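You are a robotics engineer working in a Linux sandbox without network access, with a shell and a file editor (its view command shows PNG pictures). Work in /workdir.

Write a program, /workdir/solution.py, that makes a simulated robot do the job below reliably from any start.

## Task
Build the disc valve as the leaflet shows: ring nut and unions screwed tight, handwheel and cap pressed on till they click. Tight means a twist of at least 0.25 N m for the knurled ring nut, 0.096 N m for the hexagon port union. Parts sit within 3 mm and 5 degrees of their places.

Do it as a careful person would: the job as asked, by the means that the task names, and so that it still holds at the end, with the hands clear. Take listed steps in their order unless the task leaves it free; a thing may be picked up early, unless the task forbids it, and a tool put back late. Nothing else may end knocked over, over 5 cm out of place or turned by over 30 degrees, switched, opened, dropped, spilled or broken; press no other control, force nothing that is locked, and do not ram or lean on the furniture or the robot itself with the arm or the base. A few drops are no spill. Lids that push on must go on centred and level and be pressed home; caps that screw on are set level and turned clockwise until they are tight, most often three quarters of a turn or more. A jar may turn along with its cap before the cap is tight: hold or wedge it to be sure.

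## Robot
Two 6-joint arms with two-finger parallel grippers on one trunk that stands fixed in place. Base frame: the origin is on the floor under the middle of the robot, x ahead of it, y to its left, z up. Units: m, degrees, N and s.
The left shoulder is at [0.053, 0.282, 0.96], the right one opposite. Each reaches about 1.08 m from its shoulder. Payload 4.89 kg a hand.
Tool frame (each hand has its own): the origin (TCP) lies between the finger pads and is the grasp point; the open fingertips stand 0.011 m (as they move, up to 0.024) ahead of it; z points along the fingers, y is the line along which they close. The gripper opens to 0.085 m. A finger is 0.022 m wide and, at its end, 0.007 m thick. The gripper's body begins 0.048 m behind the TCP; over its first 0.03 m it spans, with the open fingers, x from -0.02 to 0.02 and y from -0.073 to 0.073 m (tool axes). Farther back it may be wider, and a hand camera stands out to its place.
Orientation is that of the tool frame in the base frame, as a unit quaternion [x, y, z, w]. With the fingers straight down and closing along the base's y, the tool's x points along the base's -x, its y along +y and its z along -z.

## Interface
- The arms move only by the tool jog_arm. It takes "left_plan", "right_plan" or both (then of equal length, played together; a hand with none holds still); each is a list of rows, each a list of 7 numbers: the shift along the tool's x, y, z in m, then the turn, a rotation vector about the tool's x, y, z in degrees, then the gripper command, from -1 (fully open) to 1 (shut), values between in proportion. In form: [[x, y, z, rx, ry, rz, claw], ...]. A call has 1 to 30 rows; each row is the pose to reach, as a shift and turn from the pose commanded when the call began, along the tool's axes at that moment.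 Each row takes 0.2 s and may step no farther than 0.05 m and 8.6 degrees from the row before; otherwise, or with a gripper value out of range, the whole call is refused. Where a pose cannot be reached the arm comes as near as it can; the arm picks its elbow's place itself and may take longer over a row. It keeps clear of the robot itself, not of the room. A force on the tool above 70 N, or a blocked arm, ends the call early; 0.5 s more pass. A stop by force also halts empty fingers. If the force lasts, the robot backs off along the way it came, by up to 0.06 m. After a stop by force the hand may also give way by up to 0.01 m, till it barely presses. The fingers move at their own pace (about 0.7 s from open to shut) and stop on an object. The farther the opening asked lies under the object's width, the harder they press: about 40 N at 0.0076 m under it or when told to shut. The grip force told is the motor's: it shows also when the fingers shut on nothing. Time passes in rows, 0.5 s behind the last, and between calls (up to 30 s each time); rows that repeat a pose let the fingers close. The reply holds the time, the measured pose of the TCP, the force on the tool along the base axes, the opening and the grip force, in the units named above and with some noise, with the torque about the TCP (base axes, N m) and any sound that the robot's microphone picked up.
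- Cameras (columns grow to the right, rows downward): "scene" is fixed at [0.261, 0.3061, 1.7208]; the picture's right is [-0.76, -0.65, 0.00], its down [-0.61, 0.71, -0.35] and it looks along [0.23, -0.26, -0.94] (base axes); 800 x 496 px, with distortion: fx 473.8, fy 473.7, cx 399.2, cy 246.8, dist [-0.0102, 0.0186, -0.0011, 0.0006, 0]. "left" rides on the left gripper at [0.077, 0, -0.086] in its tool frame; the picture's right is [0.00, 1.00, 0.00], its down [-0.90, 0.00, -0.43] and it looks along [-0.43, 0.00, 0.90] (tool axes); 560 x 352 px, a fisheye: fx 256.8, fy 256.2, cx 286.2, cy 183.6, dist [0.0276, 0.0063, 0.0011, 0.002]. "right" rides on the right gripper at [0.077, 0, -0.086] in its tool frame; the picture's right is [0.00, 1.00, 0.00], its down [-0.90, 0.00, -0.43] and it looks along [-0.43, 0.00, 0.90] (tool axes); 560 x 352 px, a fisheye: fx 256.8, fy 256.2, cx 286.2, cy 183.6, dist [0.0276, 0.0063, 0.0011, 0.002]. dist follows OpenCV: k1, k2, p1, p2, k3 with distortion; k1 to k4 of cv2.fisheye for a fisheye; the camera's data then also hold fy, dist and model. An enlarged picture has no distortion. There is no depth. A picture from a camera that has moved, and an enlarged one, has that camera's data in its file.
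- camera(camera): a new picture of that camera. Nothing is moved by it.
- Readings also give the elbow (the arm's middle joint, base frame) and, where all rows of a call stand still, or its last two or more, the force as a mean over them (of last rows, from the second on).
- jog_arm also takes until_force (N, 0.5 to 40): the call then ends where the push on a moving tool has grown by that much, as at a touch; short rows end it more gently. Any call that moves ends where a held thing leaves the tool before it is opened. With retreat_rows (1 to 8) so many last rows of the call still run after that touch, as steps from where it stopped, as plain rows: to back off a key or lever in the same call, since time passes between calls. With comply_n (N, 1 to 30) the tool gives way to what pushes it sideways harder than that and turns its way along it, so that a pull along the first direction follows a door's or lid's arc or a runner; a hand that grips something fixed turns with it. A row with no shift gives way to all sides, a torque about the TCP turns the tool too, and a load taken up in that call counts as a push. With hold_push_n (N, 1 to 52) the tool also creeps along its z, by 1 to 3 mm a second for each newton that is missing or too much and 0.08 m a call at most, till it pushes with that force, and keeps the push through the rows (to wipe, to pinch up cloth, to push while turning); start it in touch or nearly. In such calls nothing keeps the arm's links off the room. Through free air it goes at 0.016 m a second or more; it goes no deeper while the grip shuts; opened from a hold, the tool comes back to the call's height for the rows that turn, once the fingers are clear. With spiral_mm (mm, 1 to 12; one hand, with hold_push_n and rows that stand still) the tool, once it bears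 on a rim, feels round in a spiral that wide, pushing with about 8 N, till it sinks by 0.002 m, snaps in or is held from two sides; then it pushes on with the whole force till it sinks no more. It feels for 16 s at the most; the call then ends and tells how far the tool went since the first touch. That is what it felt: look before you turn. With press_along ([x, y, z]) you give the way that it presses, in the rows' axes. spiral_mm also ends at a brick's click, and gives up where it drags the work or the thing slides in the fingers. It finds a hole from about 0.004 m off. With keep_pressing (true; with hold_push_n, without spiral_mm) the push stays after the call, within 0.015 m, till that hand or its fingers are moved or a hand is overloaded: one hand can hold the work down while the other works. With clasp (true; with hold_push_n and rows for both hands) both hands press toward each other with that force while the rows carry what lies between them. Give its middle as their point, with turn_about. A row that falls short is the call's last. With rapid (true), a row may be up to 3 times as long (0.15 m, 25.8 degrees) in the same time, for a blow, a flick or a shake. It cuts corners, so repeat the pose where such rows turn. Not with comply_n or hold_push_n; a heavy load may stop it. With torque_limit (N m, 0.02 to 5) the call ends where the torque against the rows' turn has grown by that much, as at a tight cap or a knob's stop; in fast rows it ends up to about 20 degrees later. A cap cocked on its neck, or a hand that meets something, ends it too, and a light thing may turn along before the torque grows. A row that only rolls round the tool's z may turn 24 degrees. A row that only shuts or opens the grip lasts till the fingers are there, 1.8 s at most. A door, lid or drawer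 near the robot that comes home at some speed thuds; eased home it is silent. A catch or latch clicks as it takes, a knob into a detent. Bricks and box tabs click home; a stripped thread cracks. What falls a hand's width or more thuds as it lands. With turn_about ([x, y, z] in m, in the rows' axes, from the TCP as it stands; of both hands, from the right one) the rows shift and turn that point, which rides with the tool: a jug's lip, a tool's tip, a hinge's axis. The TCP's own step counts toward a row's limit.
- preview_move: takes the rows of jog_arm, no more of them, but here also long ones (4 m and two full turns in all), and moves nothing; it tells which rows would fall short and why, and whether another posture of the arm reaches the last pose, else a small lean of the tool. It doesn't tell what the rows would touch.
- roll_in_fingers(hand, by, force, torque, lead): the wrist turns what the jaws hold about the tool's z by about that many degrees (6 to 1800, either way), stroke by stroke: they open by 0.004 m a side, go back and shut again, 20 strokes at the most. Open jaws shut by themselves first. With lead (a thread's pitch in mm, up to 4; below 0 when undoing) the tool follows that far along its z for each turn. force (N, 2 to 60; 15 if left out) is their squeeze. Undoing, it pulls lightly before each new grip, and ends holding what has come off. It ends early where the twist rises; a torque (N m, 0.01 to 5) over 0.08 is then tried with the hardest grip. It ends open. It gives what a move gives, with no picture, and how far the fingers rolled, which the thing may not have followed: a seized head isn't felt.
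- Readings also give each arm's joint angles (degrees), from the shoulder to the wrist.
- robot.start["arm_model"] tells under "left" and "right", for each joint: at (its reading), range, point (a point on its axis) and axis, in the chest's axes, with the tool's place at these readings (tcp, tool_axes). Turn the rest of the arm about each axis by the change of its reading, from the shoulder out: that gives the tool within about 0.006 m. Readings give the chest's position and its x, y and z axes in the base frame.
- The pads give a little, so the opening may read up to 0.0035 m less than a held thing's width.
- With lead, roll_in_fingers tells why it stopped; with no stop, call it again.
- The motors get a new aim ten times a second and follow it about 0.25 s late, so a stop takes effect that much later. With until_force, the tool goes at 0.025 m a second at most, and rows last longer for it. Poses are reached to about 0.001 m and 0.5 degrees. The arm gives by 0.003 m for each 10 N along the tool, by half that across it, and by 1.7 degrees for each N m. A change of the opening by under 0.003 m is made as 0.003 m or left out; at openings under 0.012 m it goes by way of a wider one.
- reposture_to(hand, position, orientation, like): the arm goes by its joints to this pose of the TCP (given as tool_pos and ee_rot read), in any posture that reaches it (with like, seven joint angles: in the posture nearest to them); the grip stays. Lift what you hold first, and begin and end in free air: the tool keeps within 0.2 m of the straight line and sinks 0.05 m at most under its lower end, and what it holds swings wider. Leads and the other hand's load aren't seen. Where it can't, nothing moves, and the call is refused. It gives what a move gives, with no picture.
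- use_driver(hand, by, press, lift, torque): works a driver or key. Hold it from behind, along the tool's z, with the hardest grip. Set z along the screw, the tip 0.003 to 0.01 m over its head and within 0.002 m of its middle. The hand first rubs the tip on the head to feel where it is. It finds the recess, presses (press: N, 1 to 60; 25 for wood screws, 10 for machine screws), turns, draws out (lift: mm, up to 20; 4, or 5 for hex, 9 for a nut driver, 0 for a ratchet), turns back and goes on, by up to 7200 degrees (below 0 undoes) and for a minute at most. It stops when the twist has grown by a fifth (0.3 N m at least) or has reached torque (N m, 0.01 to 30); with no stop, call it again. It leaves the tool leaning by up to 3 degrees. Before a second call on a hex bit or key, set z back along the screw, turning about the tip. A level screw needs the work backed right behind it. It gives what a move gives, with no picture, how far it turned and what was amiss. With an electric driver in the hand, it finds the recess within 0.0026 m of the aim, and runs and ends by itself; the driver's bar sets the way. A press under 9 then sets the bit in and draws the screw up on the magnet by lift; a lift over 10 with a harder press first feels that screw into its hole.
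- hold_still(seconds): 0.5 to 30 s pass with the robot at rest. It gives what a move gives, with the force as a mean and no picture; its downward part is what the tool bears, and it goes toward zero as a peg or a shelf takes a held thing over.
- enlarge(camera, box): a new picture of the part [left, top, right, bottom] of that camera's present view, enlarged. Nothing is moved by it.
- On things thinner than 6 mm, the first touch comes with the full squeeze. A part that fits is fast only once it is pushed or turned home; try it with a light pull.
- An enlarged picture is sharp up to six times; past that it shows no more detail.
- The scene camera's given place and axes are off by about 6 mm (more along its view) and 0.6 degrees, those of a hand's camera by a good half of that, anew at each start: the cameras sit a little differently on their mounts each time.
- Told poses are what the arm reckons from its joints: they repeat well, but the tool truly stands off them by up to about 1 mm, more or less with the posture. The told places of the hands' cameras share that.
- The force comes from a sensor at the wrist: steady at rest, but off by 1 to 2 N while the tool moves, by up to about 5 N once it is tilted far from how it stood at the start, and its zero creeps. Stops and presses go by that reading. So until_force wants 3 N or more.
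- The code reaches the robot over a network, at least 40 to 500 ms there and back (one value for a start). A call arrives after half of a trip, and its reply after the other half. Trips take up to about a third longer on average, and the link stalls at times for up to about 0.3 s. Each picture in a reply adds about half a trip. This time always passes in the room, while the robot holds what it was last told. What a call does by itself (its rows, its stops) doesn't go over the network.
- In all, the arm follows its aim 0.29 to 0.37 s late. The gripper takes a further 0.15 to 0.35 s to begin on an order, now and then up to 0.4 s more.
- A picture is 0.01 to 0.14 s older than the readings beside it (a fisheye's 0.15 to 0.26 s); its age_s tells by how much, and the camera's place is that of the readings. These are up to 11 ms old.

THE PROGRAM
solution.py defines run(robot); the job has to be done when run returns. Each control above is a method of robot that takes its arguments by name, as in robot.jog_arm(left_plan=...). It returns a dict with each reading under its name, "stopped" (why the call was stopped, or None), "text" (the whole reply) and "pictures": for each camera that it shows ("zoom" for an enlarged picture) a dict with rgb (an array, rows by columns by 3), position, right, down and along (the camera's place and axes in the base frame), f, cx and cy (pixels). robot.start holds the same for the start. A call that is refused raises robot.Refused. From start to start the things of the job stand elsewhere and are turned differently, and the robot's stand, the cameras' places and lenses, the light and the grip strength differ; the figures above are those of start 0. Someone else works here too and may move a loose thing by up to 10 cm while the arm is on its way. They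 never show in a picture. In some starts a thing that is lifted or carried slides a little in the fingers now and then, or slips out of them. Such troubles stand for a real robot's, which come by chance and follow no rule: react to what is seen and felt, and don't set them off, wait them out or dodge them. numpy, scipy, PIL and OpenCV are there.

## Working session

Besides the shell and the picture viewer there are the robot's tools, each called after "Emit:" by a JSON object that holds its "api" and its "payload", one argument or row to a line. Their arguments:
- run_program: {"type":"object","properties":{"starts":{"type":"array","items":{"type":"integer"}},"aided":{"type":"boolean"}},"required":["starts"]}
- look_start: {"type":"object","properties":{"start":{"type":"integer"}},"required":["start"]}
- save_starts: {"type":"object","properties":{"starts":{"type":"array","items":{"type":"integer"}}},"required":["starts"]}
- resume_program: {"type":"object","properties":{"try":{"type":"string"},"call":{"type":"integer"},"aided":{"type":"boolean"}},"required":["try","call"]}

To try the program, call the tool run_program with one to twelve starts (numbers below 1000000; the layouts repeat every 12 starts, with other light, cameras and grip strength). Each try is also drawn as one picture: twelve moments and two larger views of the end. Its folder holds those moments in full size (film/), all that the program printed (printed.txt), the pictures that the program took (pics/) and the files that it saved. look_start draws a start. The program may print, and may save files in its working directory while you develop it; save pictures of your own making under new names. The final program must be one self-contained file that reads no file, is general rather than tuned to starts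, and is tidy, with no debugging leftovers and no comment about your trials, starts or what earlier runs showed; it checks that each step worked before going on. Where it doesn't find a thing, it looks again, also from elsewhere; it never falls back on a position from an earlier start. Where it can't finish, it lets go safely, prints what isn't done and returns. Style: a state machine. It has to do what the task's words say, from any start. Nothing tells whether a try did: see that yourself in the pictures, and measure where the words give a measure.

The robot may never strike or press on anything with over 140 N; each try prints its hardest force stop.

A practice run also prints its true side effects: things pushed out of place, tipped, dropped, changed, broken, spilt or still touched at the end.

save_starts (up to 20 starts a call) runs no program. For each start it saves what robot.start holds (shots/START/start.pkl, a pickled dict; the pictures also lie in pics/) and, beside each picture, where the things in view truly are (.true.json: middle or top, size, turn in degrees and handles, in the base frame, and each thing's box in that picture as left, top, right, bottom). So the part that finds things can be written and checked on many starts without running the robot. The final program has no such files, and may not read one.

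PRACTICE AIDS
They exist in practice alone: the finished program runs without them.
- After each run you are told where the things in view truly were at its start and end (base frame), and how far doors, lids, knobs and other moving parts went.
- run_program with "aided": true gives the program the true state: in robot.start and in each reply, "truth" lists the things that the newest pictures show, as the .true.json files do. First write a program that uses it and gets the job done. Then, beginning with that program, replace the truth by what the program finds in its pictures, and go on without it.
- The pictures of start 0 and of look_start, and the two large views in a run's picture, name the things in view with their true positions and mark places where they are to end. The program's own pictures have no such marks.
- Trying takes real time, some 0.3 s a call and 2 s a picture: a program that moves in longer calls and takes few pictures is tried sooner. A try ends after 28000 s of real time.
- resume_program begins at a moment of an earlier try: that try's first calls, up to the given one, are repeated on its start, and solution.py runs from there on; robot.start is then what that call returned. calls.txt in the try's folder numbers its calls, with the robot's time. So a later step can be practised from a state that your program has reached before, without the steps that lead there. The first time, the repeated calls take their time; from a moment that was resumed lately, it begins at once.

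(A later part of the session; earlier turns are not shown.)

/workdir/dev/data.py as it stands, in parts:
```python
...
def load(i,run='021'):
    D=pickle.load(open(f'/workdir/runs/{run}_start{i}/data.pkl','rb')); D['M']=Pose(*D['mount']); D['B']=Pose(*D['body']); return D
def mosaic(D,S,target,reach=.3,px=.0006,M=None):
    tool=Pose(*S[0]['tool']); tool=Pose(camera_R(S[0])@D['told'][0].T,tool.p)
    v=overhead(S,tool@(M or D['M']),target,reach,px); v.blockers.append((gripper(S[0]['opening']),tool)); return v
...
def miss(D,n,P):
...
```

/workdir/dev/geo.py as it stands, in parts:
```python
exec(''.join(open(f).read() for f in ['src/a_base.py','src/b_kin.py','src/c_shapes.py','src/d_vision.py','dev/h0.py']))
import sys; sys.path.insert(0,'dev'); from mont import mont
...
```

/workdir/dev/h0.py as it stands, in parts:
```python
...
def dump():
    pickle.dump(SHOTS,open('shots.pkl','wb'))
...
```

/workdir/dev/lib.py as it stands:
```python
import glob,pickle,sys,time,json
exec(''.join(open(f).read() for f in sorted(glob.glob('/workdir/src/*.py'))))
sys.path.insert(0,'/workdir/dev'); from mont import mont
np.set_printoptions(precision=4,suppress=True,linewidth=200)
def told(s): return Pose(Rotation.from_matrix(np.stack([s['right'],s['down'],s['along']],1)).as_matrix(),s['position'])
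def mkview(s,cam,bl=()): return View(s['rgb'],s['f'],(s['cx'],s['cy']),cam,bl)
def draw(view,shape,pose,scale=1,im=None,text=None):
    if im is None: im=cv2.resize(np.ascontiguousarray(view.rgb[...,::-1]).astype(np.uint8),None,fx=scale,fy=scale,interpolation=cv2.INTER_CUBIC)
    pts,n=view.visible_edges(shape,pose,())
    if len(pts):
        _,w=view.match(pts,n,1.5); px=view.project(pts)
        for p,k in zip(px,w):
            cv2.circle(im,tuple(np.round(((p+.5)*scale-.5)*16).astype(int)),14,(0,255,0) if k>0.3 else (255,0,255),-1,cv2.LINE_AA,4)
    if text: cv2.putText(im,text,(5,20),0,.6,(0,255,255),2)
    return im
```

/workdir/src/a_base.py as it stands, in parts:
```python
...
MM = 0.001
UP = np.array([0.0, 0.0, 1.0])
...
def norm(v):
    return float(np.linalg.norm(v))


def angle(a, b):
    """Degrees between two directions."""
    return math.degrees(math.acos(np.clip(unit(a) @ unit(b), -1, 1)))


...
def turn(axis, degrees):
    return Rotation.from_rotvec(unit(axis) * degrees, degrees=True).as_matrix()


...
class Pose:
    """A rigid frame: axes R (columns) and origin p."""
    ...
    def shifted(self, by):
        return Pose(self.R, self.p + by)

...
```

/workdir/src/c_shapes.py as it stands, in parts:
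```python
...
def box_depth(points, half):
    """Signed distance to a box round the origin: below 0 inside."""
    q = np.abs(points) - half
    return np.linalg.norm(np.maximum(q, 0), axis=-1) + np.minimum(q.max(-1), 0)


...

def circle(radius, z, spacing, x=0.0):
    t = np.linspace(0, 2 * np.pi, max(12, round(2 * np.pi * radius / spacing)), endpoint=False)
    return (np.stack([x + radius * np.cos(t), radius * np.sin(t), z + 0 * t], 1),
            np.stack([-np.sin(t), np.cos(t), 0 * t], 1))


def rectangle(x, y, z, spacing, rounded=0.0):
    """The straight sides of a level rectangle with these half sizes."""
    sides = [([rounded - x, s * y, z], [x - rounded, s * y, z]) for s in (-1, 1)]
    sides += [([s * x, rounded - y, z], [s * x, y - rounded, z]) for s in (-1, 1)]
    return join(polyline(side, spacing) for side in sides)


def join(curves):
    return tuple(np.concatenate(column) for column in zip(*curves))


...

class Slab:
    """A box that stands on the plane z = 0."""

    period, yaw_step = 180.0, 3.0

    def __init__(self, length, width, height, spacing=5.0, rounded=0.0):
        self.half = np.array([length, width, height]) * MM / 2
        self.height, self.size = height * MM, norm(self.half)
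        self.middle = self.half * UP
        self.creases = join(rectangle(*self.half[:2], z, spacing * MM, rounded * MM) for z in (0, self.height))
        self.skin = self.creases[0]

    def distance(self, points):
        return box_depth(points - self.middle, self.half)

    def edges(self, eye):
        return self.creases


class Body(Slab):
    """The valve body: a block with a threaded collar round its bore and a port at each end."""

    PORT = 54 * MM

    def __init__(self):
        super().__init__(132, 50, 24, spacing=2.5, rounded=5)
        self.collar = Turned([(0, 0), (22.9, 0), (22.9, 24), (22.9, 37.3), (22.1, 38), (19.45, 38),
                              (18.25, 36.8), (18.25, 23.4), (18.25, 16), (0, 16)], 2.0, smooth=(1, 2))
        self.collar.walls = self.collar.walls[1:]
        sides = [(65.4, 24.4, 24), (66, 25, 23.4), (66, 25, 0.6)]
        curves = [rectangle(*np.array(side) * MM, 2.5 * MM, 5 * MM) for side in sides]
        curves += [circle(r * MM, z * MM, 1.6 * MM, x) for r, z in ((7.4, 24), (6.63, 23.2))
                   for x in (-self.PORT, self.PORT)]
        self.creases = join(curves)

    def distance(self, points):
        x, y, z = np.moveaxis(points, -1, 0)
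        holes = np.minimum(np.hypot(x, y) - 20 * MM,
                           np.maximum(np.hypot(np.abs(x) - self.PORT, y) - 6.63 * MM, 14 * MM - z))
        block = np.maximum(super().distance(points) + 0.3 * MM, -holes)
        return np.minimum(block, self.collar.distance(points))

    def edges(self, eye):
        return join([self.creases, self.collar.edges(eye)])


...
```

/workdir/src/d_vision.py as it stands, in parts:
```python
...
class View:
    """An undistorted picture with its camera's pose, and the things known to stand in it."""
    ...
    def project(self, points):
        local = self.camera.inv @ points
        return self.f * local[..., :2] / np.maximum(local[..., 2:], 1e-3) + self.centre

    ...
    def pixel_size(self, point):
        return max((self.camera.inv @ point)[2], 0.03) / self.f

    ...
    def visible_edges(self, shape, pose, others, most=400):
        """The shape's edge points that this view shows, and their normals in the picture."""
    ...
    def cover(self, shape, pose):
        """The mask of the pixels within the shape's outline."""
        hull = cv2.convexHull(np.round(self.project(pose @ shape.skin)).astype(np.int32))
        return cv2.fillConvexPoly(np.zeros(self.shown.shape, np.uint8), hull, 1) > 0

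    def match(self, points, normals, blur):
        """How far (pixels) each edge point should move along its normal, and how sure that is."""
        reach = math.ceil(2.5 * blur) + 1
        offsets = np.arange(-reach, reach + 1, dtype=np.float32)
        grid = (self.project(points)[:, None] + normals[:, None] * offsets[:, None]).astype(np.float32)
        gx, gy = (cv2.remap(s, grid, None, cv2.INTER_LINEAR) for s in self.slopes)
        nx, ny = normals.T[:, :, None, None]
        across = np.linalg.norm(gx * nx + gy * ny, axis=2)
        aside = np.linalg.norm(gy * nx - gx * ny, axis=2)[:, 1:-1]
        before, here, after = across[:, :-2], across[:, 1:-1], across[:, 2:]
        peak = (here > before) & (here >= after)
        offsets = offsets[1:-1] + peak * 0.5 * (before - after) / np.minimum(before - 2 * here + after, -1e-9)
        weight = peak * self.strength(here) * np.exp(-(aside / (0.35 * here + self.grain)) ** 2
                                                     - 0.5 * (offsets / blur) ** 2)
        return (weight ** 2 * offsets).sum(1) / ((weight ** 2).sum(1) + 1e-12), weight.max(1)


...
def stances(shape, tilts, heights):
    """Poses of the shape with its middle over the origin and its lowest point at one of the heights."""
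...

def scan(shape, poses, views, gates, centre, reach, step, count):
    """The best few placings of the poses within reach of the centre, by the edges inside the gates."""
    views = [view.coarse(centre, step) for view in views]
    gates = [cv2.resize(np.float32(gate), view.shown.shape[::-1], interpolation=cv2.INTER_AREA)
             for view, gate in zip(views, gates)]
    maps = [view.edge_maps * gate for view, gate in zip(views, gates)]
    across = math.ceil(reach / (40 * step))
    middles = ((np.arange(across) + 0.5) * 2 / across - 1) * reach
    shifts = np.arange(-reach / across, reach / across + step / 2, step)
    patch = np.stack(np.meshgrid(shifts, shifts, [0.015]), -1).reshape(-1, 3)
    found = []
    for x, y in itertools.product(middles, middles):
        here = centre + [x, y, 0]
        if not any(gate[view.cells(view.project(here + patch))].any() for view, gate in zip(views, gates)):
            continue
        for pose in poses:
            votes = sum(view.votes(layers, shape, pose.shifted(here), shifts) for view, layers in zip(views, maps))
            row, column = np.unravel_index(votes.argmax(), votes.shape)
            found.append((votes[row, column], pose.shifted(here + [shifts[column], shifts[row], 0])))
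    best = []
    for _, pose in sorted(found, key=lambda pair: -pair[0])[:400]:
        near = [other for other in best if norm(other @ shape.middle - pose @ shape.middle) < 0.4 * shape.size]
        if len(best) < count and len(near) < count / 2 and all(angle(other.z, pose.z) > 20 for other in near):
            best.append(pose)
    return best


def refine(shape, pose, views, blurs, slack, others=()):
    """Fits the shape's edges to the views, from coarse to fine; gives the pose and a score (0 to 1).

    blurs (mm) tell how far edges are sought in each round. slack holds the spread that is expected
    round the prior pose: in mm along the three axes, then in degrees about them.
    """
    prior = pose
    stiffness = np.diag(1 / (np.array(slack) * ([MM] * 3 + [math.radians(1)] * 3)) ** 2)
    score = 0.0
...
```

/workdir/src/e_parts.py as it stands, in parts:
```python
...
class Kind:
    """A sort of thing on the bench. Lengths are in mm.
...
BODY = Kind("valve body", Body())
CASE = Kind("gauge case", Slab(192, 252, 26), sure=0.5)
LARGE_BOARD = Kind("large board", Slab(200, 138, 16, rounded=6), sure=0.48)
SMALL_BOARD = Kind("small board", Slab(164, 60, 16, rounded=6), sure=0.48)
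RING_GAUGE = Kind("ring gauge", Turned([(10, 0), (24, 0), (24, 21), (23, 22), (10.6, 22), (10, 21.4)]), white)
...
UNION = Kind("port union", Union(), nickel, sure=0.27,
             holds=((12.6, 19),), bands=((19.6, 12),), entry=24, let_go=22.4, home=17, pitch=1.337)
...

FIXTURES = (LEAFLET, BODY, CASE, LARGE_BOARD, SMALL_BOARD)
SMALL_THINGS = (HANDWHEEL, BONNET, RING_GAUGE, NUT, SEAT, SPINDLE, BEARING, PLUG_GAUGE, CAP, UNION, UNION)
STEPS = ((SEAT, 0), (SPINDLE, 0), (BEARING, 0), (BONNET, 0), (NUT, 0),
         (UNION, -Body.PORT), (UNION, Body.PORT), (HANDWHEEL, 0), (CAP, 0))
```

View /workdir/dev/a.png

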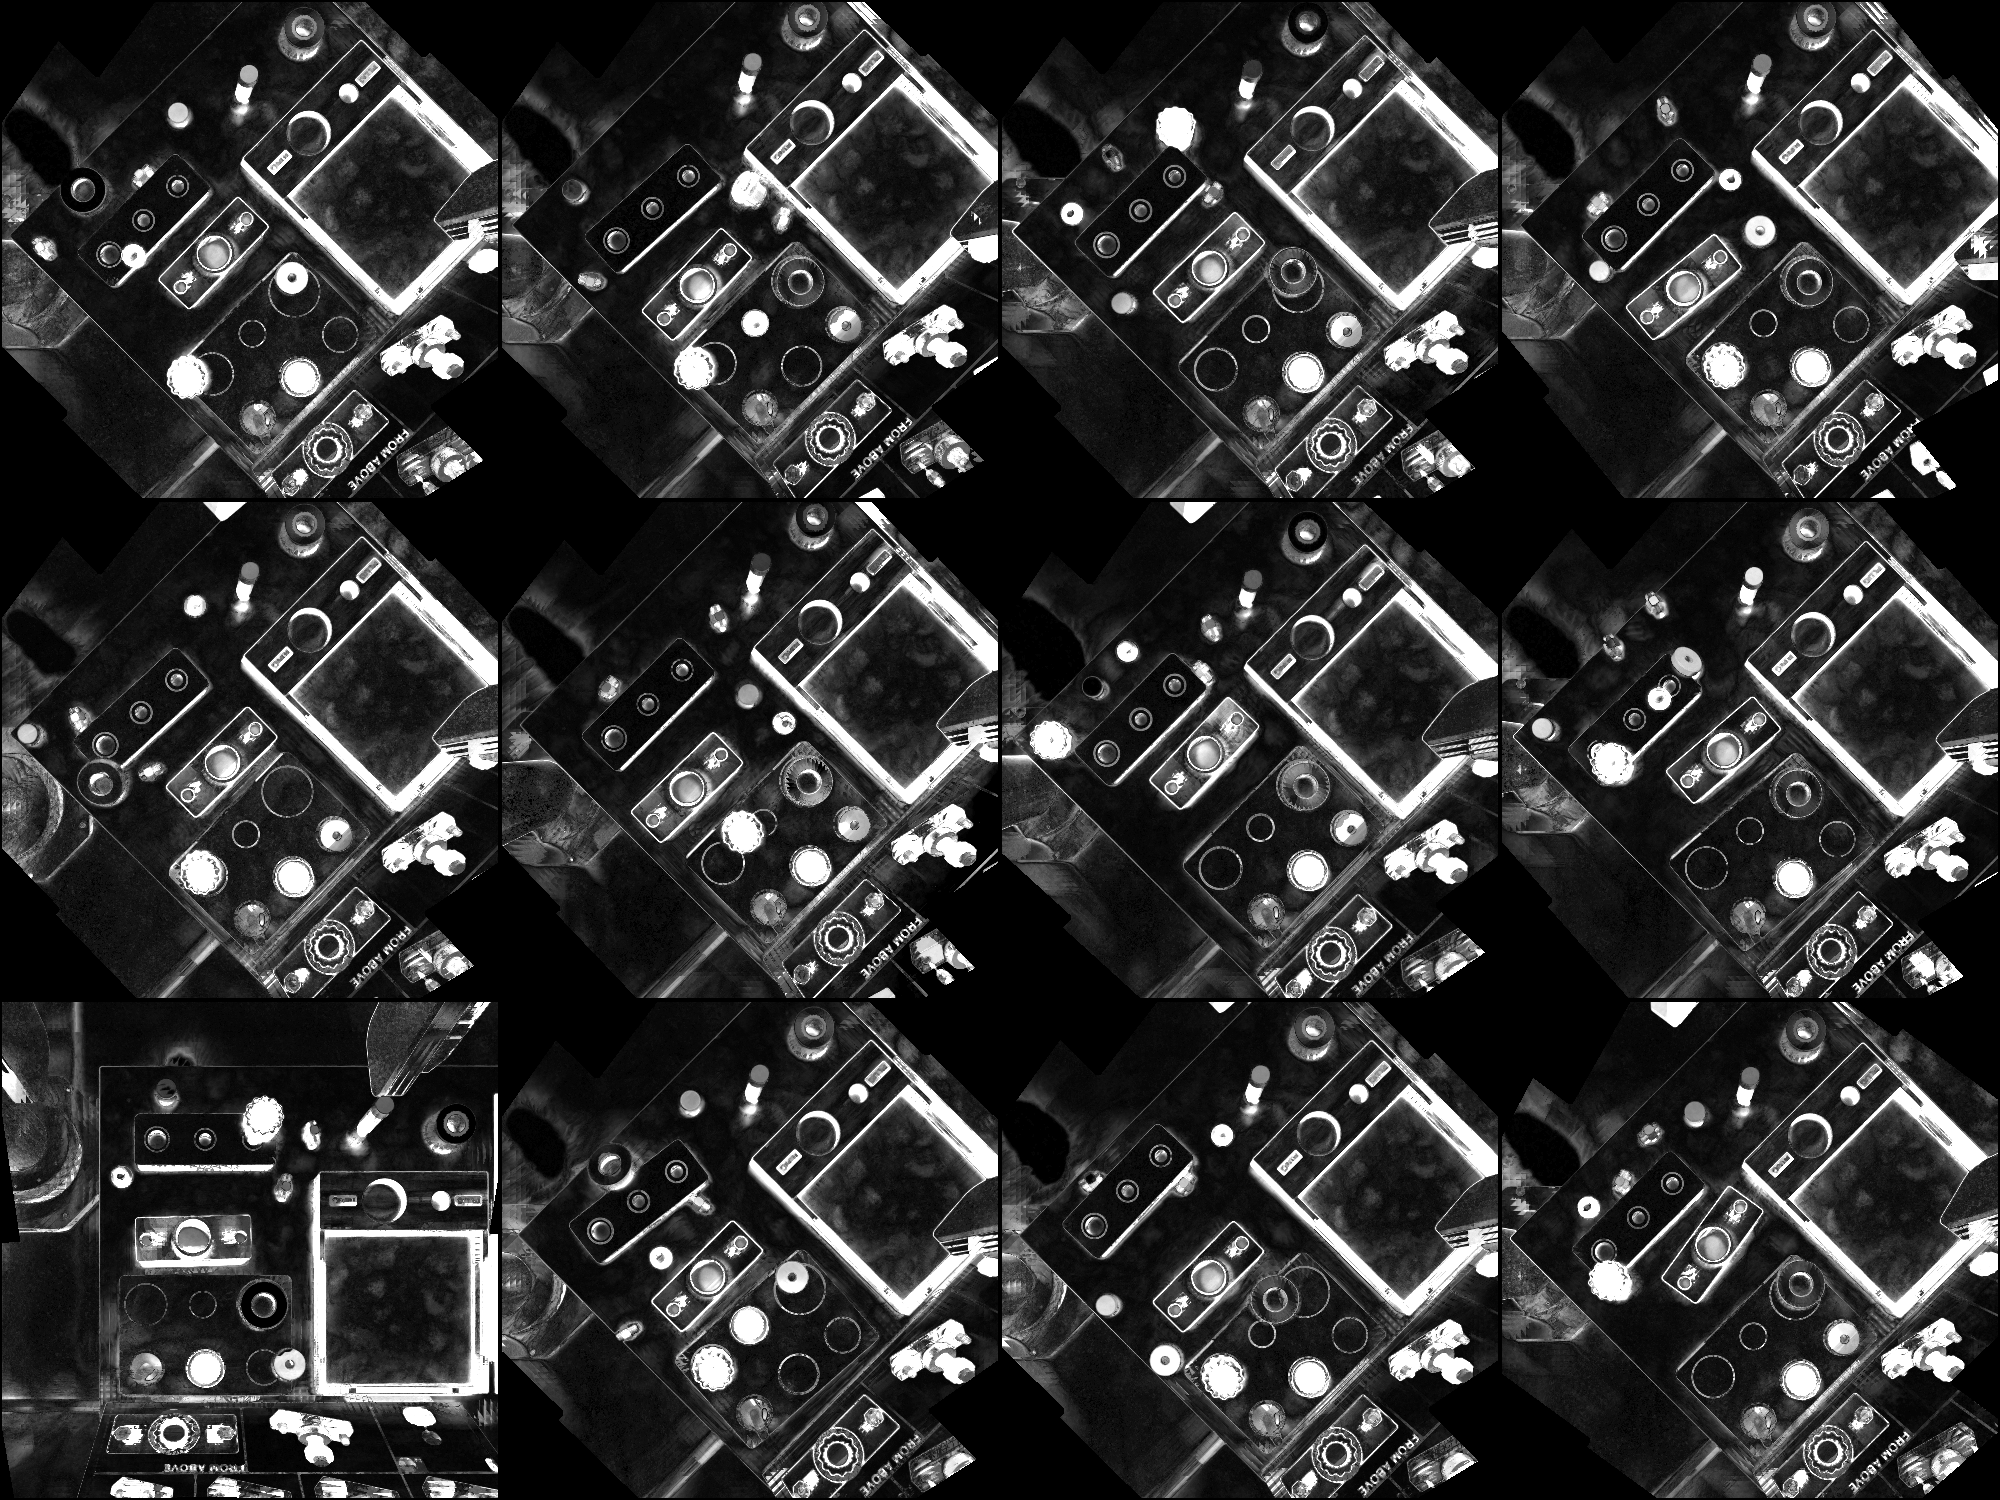

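```bash
cd /workdir; cat > dev/s11.py <<'E'
exec(open('/workdir/dev/data.py').read())
TR=pickle.load(open('dev/true021.pkl','rb'))
ims=[]
for n,h,W,H in(('big',16,220,160),('small',16,220,80),('case',26,220,280)):
  acc=[]
  for i in range(12):
    D=load(i); K=np.array([*D['K'][:2],D['B'].p[2]]); v=mosaic(D,D['survey'][1][1:],K)
    R,p,s=TR[i][(n,0)]; P=Pose(R,p); L=Pose(*TR[i][('leaflet',0)][:2])
    if P.R[:,1]@L.R[:,1]<0: P=Pose(P.R@turn(UP,180),P.p)
    g=np.stack(np.meshgrid((np.arange(W*4)+.5)/4-W/2,H/2-(np.arange(H*4)+.5)/4,[h]),-1)[:,:,0]*MM
    acc.append(cv2.remap(v.rgb,v.project(P@g).astype(np.float32),None,cv2.INTER_LINEAR))
  ims.append(np.median(acc,axis=0)[...,::-1].clip(0,255).astype(np.uint8))
pickle.dump(ims,open('/tmp/flat.pkl','wb'))
cv2.imwrite('dev/a.png',np.hstack([np.vstack([ims[0],ims[1],np.zeros((160,880,3),np.uint8)]),ims[2]]))
E
python3 dev/s11.py
```

```text
(no output)
```

View /workdir/dev/a.png

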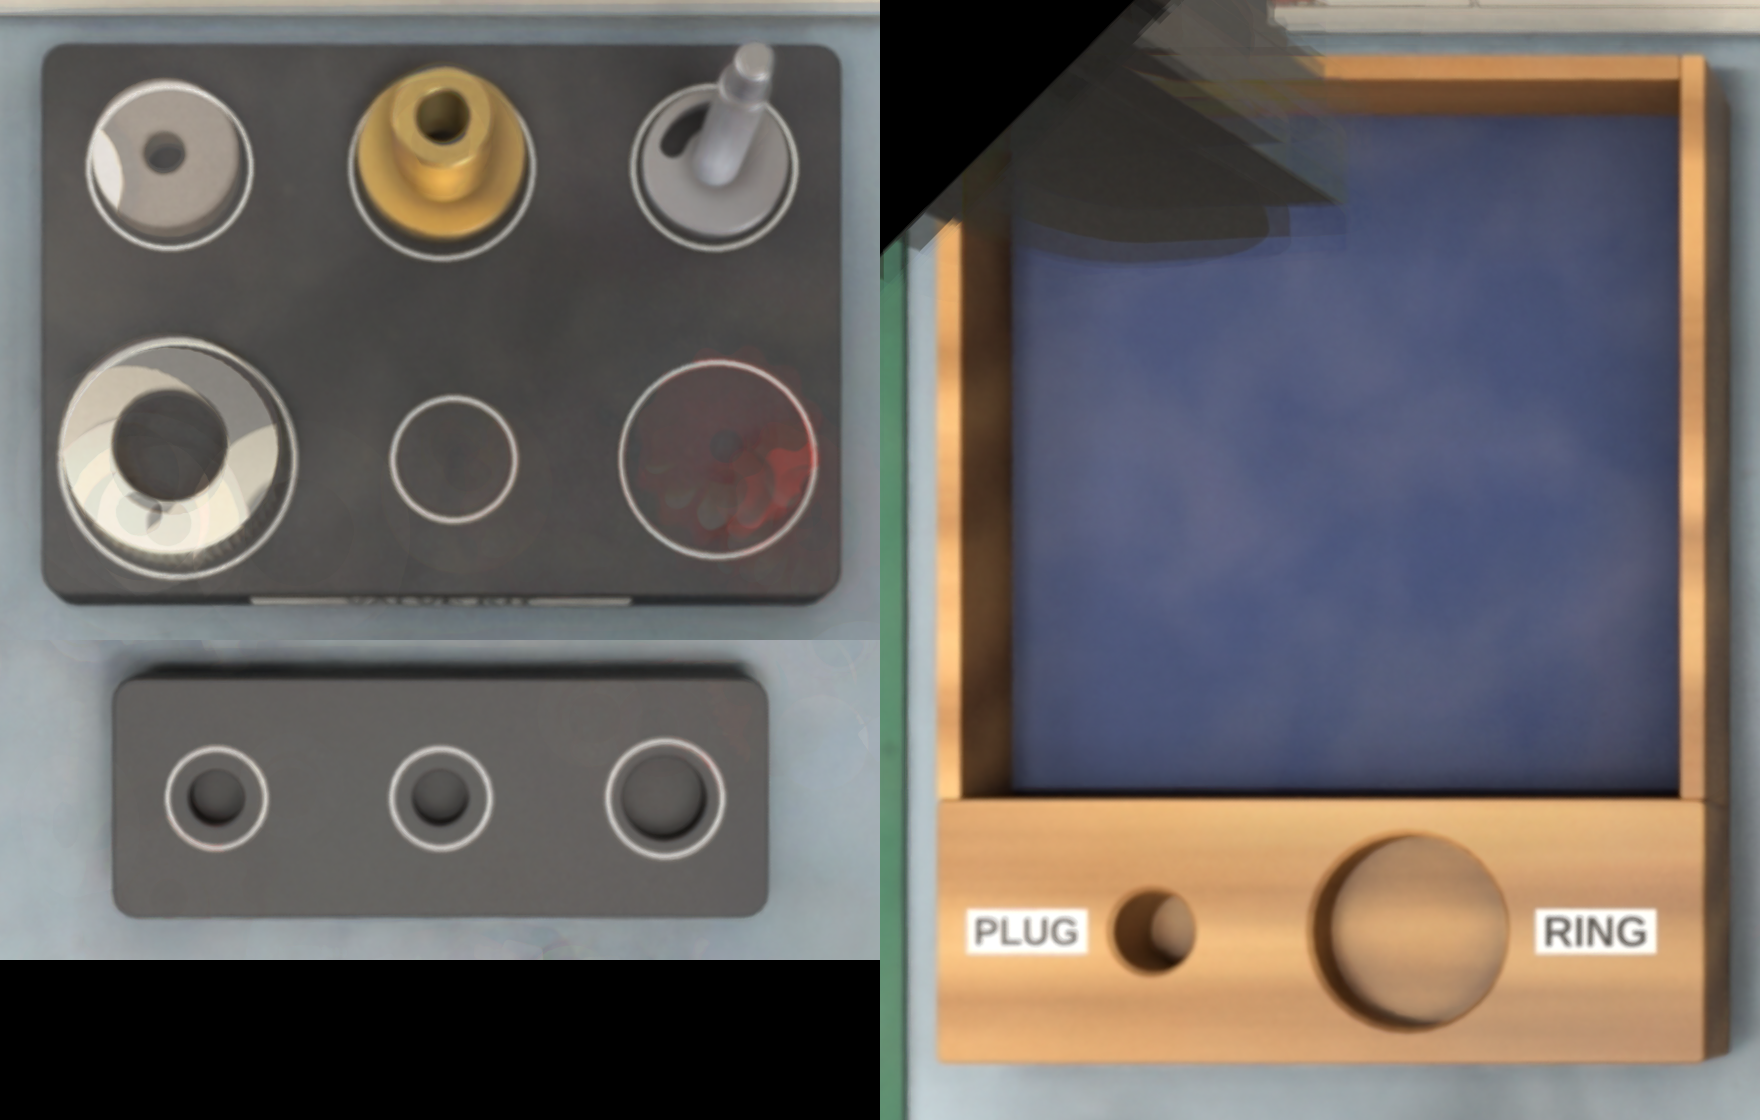

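```bash
cd /workdir; python3 - <<'E'
p='src/c_shapes.py'; s=open(p).read()
a=s.index('class Slab:'); b=s.index('class Body(Slab)')
s=s[:a]+'''class Slab:
    """A box that stands on the plane z = 0, with rings and holes (x, y, radius) on its top."""

    period, yaw_step = 360.0, 4.0

    def __init__(self, length, width, height, rings=(), holes=()):
        self.half = np.array([length, width, height]) * MM / 2
        self.height, self.size = height * MM, norm(self.half)
        self.middle = self.half * UP
        self.holes = np.reshape(holes, (-1, 3)) * MM
        outline = [rectangle(*self.half[:2], z, 4 * MM, 5 * MM) for z in (0, self.height)]
        self.skin = join(outline)[0]
        self.creases = join(outline + [circle(r * MM, self.height, 4 * MM, x * MM, y * MM)
                                       for x, y, r in (*rings, *holes)])

    def distance(self, points):
        depth = box_depth(points - self.middle, self.half)
        for x, y, radius in self.holes:
            depth = np.maximum(depth, radius - np.hypot(points[..., 0] - x, points[..., 1] - y))
        return depth

    def edges(self, eye):
        return self.creases


class Case(Slab):
    """The gauge case: a block with two pockets, and an open tray behind it."""

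    TRAY, TRAY_HALF = np.array([0, 30, 30]) * MM, np.array([90, 90, 24]) * MM

    def __init__(self):
        super().__init__(192, 252, 26, holes=((-41.7, -93, 11), (22, -93, 25)))
        points, tangents = rectangle(*self.TRAY_HALF[:2], self.height, 4 * MM)
        self.creases = join([self.creases, (points + self.TRAY * [1, 1, 0], tangents)])

    def distance(self, points):
        return np.maximum(super().distance(points), -box_depth(points - self.TRAY, self.TRAY_HALF))


'''+s[b:]
s=s.replace('''def circle(radius, z, spacing, x=0.0):
    t = np.linspace(0, 2 * np.pi, max(12, round(2 * np.pi * radius / spacing)), endpoint=False)
    return (np.stack([x + radius * np.cos(t), radius * np.sin(t), z + 0 * t], 1),''','''def circle(radius, z, spacing, x=0.0, y=0.0):
    t = np.linspace(0, 2 * np.pi, max(12, round(2 * np.pi * radius / spacing)), endpoint=False)
    return (np.stack([x + radius * np.cos(t), y + radius * np.sin(t), z + 0 * t], 1),''')
s=s.replace("super().__init__(132, 50, 24, spacing=2.5, rounded=5)","super().__init__(132, 50, 24)")
s=s.replace('''    PORT = 54 * MM
''','''    period, PORT = 180.0, 54 * MM
''')
open(p,'w').write(s)
p='src/e_parts.py'; s=open(p).read()
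s=s.replace('''Slab(192, 252, 26), sure=0.5)''','''Case(), sure=0.45)''')
s=s.replace('''LARGE_BOARD = Kind("large board", Slab(200, 138, 16, rounded=6), sure=0.48)
SMALL_BOARD = Kind("small board", Slab(164, 60, 16, rounded=6), sure=0.48)''','''LARGE_BOARD = Kind("large board", Slab(200, 138, 16, holes=((68, 38.3, 5.5),), rings=(
    (-68, 38.3, 20.5), (0, 38.3, 23), (68, 38.3, 20.5), (-66, -34.7, 29.6), (3, -34.7, 15.5), (69, -34.7, 24.5))))
SMALL_BOARD = Kind("small board", Slab(164, 60, 16, holes=((-56, 0, 7), (0, 0, 7), (56, 0, 10.5)),
                                       rings=((-56, 0, 12.5), (0, 0, 12.5), (56, 0, 14.5))))''')
open(p,'w').write(s)

p='src/d_vision.py'; s=open(p).read()
a=s.index('def scan('); b=s.index('def refine(')
s=s[:a]+'''def busy_spots(views, maps, size, ground, reach, count):
    """The places at which the views' maps hold edges of many directions within a ball of this size."""
    step = 2 * MM
    line = np.arange(-reach, reach, step)
    places = ground + np.stack(np.meshgrid(line, line, [14 * MM]), -1)[:, :, 0]
    total, witnesses = np.zeros(places.shape[:2]), np.zeros(places.shape[:2])
    for view, layers in zip(views, maps):
        layers = np.array([cv2.GaussianBlur(np.maximum(layer, 0), (0, 0), 0.5 * size / view.pixel_size(ground))
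                           for layer in layers])
        aligned = np.tensordot(np.exp(2j * np.pi * np.arange(len(layers)) / len(layers)), layers, 1)
        cells = view.cells(view.project(places))
        total += (layers.sum(0) - np.abs(aligned))[cells] * view.shown[cells]
        witnesses += view.shown[cells]
    total /= np.maximum(witnesses, 1)
    peaks = (total == ndimage.maximum_filter(total, round(2 * size / step))) & (total > 0.1 * total.max())
    return places[peaks][np.argsort(-total[peaks])[:count]] - 14 * MM * UP


def scan(shape, poses, views, maps, spot, reach, step):
    """Each pose's best placing within reach of the spot, with its votes: the best first."""
    shifts = np.arange(-reach, reach + step / 2, step)
    found = []
    for pose in poses:
        votes = sum(view.votes(layers, shape, pose.shifted(spot), shifts) for view, layers in zip(views, maps))
        row, column = np.unravel_index(votes.argmax(), votes.shape)
        found.append((votes[row, column], pose.shifted(spot + [shifts[column], shifts[row], 0])))
    return sorted(found, key=lambda pair: -pair[0])


def distinct(found, count):
    """The first few poses of a scan that differ in their axes."""
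    best = []
    for _, pose in found:
        if len(best) < count and all(angle(other.z, pose.z) > 25 for other in best):
            best.append(pose)
    return best


'''+s[b:]
s=s.replace('''    def match(self, points, normals, blur):''','''    def tracing(self, shape, pose):
        """The mask of the pixels near the shape's edges."""
        marks = np.ones(self.shown.shape, np.uint8)
        marks[self.cells(self.project(self.visible_edges(shape, pose, None, 2000)[0]))] = 0
        return cv2.distanceTransform(marks, cv2.DIST_L2, 3) * self.pixel_size(pose.p) < 2.8 * MM

    def match(self, points, normals, blur):''')
open(p,'w').write(s)
E
cat > src/g_bench.py <<'E'


# ---------------------------------------------------------------- what stands on the bench

class Thing:
    """One thing of a kind. Its pose is None while it is lost or held."""

    def __init__(self, kind):
        self.kind, self.shape = kind, kind.shape
        self.pose, self.score = None, 0.0

    @property
    def middle(self):
        return self.pose @ self.shape.middle


class Bench:
    """The things that the camera has found, and the search for them."""

    def __init__(self, body):
        self.loose = [Thing(kind) for kind in FIXTURES + SMALL_THINGS]
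        self.body = self.loose[FIXTURES.index(BODY)]
        self.body.pose = body
        self.top = body.p[2]
        self.fitted = []
        self.decoys = []

    def solids(self, *but):
        """The shape and pose of everything that is known, the parts on the valve included."""
        found = [(t.shape, t.pose) for t in self.loose if t.pose and t not in but]
        if self.body.pose:
            found += [(t.shape, self.body.pose @ t.pose) for t in self.fitted if t not in but]
        return found

    def room(self, points, solids):
        """How far each point is from the bench top and the solids."""
        room = points[..., 2] - self.top
        for shape, pose in solids:
            near = np.linalg.norm(points - pose @ shape.middle, axis=-1) < shape.size + 30 * MM
            if near.any():
                room[near] = np.minimum(room[near], shape.distance(pose.inv @ points[near]))
        return np.minimum(room, 30 * MM)

    def tints(self, view):
        """Lightness, warmth and greenness of each pixel; None where no board shows to compare with."""
        boards = [view.cover(t.shape, t.pose) for t in self.loose if t.pose and t.kind in (LARGE_BOARD, SMALL_BOARD)]
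        black = np.any(boards, axis=0) & view.shown
        if black.sum() < 3000:
            return None
        tones = np.log(cv2.medianBlur(np.uint8(np.minimum(view.rgb / 2, 255)), 7) + np.float32(2))
        red, green, blue = np.moveaxis(tones, 2, 0)
        tints = [(red + green + blue) / 3, red - blue, green - (red + blue) / 2]
        return [tint - np.median(tint[black]) for tint in tints]

    def take_stock(self, views, centre, reach, kinds, wanted=()):
        """Follows the known things of these kinds and seeks the lost ones, the wanted in any pose."""
        ground = np.array([*centre[:2], self.top])
        tints = [self.tints(view) for view in views]
        things = [thing for thing in self.loose if thing.kind in kinds]
        for thing in things:
            if thing.pose and np.abs(thing.middle - ground)[:2].max() < reach:
                self.settle_on(thing, [thing.pose], views, tints)
        for anyhow in (False, True):
            for thing in things:
                if not thing.pose and (thing.kind in wanted or not anyhow):
                    self.settle_on(thing, self.guesses(thing.kind, views, tints, ground, reach, anyhow), views, tints)

    def guesses(self, kind, views, tints, ground, reach, anyhow):
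        """Poses at which the views show edges like those of this kind that nothing known explains."""
        shape, large = kind.shape, kind in FIXTURES
        step = 3 * MM if large else 1.3 * MM
        supports = () if large else SUPPORTS if anyhow else (LARGE_BOARD, SMALL_BOARD)
        below = [thing for thing in self.loose if thing.pose and thing.kind in supports]
        coarse, maps, unexplained = [view.coarse(ground, step) for view in views], [], []
        for view, small, tint in zip(views, coarse, tints):
            gate = kind.tint(*tint) & view.shown if kind.tint and tint else view.shown
            gate = cv2.dilate(np.uint8(gate), np.ones((11, 11)))
            gate = cv2.resize(gate, small.shown.shape[::-1], interpolation=cv2.INTER_NEAREST) > 0
            for other, pose in self.solids(*below) + self.decoys:
                gate &= ~small.cover(other, pose) & ~small.tracing(other, pose)
            maps.append(small.edge_maps * gate)
            unexplained.append(maps[-1] * ~np.any([small.tracing(t.shape, t.pose) for t in below], axis=0))
        if large:
            return [pose for _, pose in scan(shape, stances(shape, [0], [0]), coarse, maps, ground, reach, step)[:5]]
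        tilts = np.linspace(0, 180, 13) if anyhow else [90 if kind is UNION else 0]
        poses = stances(shape, tilts, [2 * MM, 15 * MM])
        spots = busy_spots(coarse, unexplained, min(shape.size, 25 * MM), ground, reach, 4 if anyhow else 8)
        return [pose for spot in spots
                for pose in distinct(scan(shape, poses, coarse, maps, spot, 0.9 * shape.size, step), 4)]

    def settle_on(self, thing, guesses, views, tints):
        """Gives the thing the guess that fits best once refined, or no pose if none fits."""
        kind, shape = thing.kind, thing.shape
        slack = [5, 5, 0.5, 0.1, 0.1, 3] if kind in FIXTURES else [3, 3, 6, 6, 6, 10]
        others, thing.pose, thing.score = self.solids(thing), None, 0.0
        fits = []
        for guess in guesses:
            pose, score = refine(shape, guess, views, [2.5, 1.5, 1, 0.6], slack, others)
            shares = [kind.tint(*(t[mask] for t in tint)).mean() for view, tint in zip(views, tints)
                      if kind.tint and tint and (mask := view.cover(shape, pose) & view.shown).any()]
            if kind in FIXTURES or abs(self.room(pose @ shape.skin, others).min()) < 6 * MM:
                fits.append((score * min(1, max(shares, default=1) / 0.4), pose))
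        self.log = sorted(fits, key=lambda fit: -fit[0])
        score, pose = max(fits, key=lambda fit: fit[0], default=(0, None))
        if score > kind.sure:
            thing.pose, thing.score = pose, score
E
sed -i 's/^FIXTURES = (LEAFLET, BODY, CASE, LARGE_BOARD, SMALL_BOARD)/SUPPORTS = (BODY, CASE, LARGE_BOARD, SMALL_BOARD)\nFIXTURES = (LEAFLET, *SUPPORTS)/' src/e_parts.py
cat > dev/s8.py <<'E'
exec(open('/workdir/dev/data.py').read())
orig=Bench.settle_on
def spy(self,thing,*a):
    orig(self,thing,*a); n=KN[thing.kind]; L=[(s,miss(D,n,p)) for s,p in self.log]
    tr=[s for s,m in L if m[0]<6]; fa=[s for s,m in L if m[0]>=6]
    ok='ok' if thing.pose and miss(D,n,thing.pose)[0]<5 and min(abs(miss(D,n,thing.pose)[1]),abs(180-abs(miss(D,n,thing.pose)[1])))<15 else ('MISS' if not thing.pose else 'BAD%.0f/%.0f'%miss(D,n,thing.pose))
    out.append(f'{n[:4]} {max(tr,default=0)*100:.0f}/{max(fa,default=0)*100:.0f}'+('' if ok=='ok' else ' '+ok))
Bench.settle_on=spy
for i in map(int,sys.argv[1].split(',')):
    D=load(i); K=np.array([*D['K'][:2],D['B'].p[2]]); V=[mosaic(D,S[1:],K) for S in D['survey']]; out=[]; t0=time.time()
    b=Bench(D['B']); b.take_stock(V,K,.3,FIXTURES); t1=time.time(); b.take_stock(V,K,.3,SMALL_THINGS,[k for k,_ in STEPS]); print(i,f'{t1-t0:.0f}+{time.time()-t1:.0f}s',', '.join(out),flush=True)
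E
cat > dev/two.sh <<'E'
#!/bin/bash
export OMP_NUM_THREADS=1 OPENBLAS_NUM_THREADS=1
timeout 570 python3 $1 ${2:-0,1,2,3,4,5} ${@:4} > /tmp/a.txt 2>&1 &
timeout 570 python3 $1 ${3:-6,7,8,9,10,11} ${@:4} > /tmp/b.txt 2>&1; wait; cat /tmp/a.txt /tmp/b.txt
E
chmod +x dev/two.sh; dev/two.sh dev/s8.py
```

```text
0 12+9s body 69/0, leaf 58/21, case 72/60, big 66/0, smal 68/0, whee 63/0, bonn 60/2, ring 48/31, nut 72/15, seat 62/20, spin 50/21, bear 57/15, plug 47/16, cap 47/18, unio 41/40, unio 34/40 BAD48/1
1 11+18s body 74/0, leaf 63/34, case 78/63, big 67/0, smal 73/0, whee 67/0, bonn 0/0 MISS, ring 57/16, nut 74/16, seat 55/19, spin 0/18 MISS, bear 67/6, plug 49/16, cap 63/20, unio 28/37 BAD113/1, unio 28/29 BAD220/2, bonn 51/1, spin 0/28 MISS
2 11+19s body 70/0, leaf 62/30, case 81/66, big 63/0, smal 68/0, whee 66/0, bonn 62/1, ring 44/10, nut 0/22 MISS, seat 63/17, spin 0/17 MISS, bear 50/19, plug 46/26, cap 61/22, unio 37/35, unio 32/35 BAD101/-5, nut 0/49 BAD259/117, spin 0/24 MISS
3 11+9s body 74/0, leaf 65/34, case 79/61, big 70/0, smal 73/0, whee 70/0, bonn 62/5, ring 61/18, nut 52/11, seat 69/17, spin 56/11, bear 56/22, plug 51/29, cap 65/11, unio 33/38 BAD361/11, unio 33/26
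4 11+9s body 70/0, leaf 67/24, case 79/63, big 70/0, smal 64/0, whee 68/0, bonn 63/1, ring 50/13, nut 50/28, seat 63/25, spin 48/19, bear 45/12, plug 46/23, cap 61/12, unio 43/41, unio 23/41 BAD280/20
5 11+9s body 75/0, leaf 60/36, case 80/64, big 69/0, smal 73/0, whee 68/0, bonn 64/0, ring 58/19, nut 67/9, seat 68/17, spin 50/15, bear 46/16, plug 50/13, cap 68/29, unio 54/40, unio 15/40 BAD305/3
6 11+16s body 69/0, leaf 72/28, case 83/65, big 69/0, smal 67/0, whee 65/0, bonn 61/3, ring 57/22, nut 65/6, seat 57/23, spin 51/16, bear 40/17, plug 45/23, cap 0/16 MISS, unio 28/21, unio 24/26 MISS, cap 0/43 BAD317/152, unio 24/35 BAD212/-75
7 11+17s body 74/0, leaf 63/20, case 80/66, big 73/0, smal 58/0, whee 69/0, bonn 66/4, ring 46/15, nut 79/24, seat 38/19 MISS, spin 47/28, bear 54/17, plug 46/21, cap 56/29, unio 30/25 BAD6/-21, unio 23/25 MISS, seat 77/34 BAD1/94, unio 26/31 BAD123/-25
8 12+14s body 74/0, leaf 65/41, case 87/66, big 71/0, smal 61/0, whee 69/0, bonn 67/1, ring 54/19, nut 61/23, seat 64/25, spin 62/16, bear 59/3, plug 53/25, cap 63/12, unio 28/20, unio 25/20 MISS, unio 36/18
9 11+18s body 74/0, leaf 65/50, case 81/66, big 64/0, smal 64/0, whee 66/0, bonn 74/3, ring 49/13, nut 0/10 MISS, seat 64/15, spin 0/17 MISS, bear 56/16, plug 49/19, cap 62/15, unio 39/24, unio 35/27, nut 57/50, spin 0/31 MISS
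10 11+9s body 75/0, leaf 70/37, case 78/64, big 67/0, smal 68/0, whee 69/0, bonn 62/1, ring 57/16, nut 56/24, seat 54/21, spin 59/17, bear 53/14, plug 50/26, cap 68/21, unio 32/27 BAD2/16, unio 32/27
11 11+13s body 71/0, leaf 65/27, case 84/71, big 69/0, smal 66/0, whee 70/0, bonn 63/7, ring 48/26, nut 81/11, seat 64/21, spin 0/18 MISS, bear 57/18, plug 52/21, cap 64/21, unio 50/24, unio 48/24, spin 0/16 MISS
```

```bash
cd /workdir; python3 - <<'E'
p='src/g_bench.py'; s=open(p).read()
a=s.index("        if large:\n"); b=s.index("    def settle_on")
s=s[:a]+'''        if anyhow or kind is UNION:
            poses = stances(shape, np.linspace(0, 180, 13) if anyhow else [90], [2 * MM, 15 * MM])
            spots = busy_spots(coarse, unexplained, min(shape.size, 25 * MM), ground, reach, 5)
            return [pose for spot in spots
                    for pose in distinct(scan(shape, poses, coarse, maps, spot, shape.size, step), 4)]
        poses = stances(shape, [0], [0] if large else [2 * MM, 14 * MM])
        count = 1 if large else math.ceil(reach / 0.06)
        middles = ((np.arange(count) + 0.5) * 2 / count - 1) * reach
        found = [pair for x, y in itertools.product(middles, middles)
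                 for pair in scan(shape, poses, coarse, maps, ground + [x, y, 0], reach / count, step)[:4]]
        return [pose for _, pose in sorted(found, key=lambda pair: -pair[0])[:10]]

'''+s[b:]
open(p,'w').write(s)
E
cat > dev/s12.py <<'E'
exec(open('/workdir/dev/data.py').read())
orig=Bench.settle_on; ims=[]
def spy(self,thing,*a):
    orig(self,thing,*a)
    if thing.kind is UNION and not done:
        done.append(1); seen=[]
        for s,p in self.log:
            c=p@thing.shape.middle
            if all(norm(c-q)>.01 for q in seen) and len(seen)<4:
                seen.append(c)
                for v in V:
                    x,y=v.project(c).astype(int); w=View(np.pad(v.rgb,((50,50),(50,50),(0,0)))[y+10:y+90,x+10:x+90],v.f,v.centre-[x-40,y-40],v.camera)
                    ims.append(draw(w,thing.shape,p,3,text=f'{i} {s:.2f} {miss(D,"union",p)[0]:.0f}'))
        while len(ims)%8: ims.append(ims[0]*0)
Bench.settle_on=spy
for i in map(int,sys.argv[1].split(',')):
    D=load(i); K=np.array([*D['K'][:2],D['B'].p[2]]); V=[mosaic(D,S[1:],K) for S in D['survey']]; done=[]
    b=Bench(D['B']); b.take_stock(V,K,.3,FIXTURES); b.take_stock(V,K,.3,SMALL_THINGS)
cv2.imwrite(f'/tmp/u{sys.argv[1][0]}.png',np.vstack([np.hstack(ims[k:k+8]) for k in range(0,len(ims),8)]))
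E
dev/two.sh dev/s12.py 0,1,3 4,5,7; python3 -c "
import cv2,numpy as np
cv2.imwrite('/workdir/dev/a.png',np.vstack([cv2.imread('/tmp/u0.png'),cv2.imread('/tmp/u4.png')]))"
```

```text
(no output)
```

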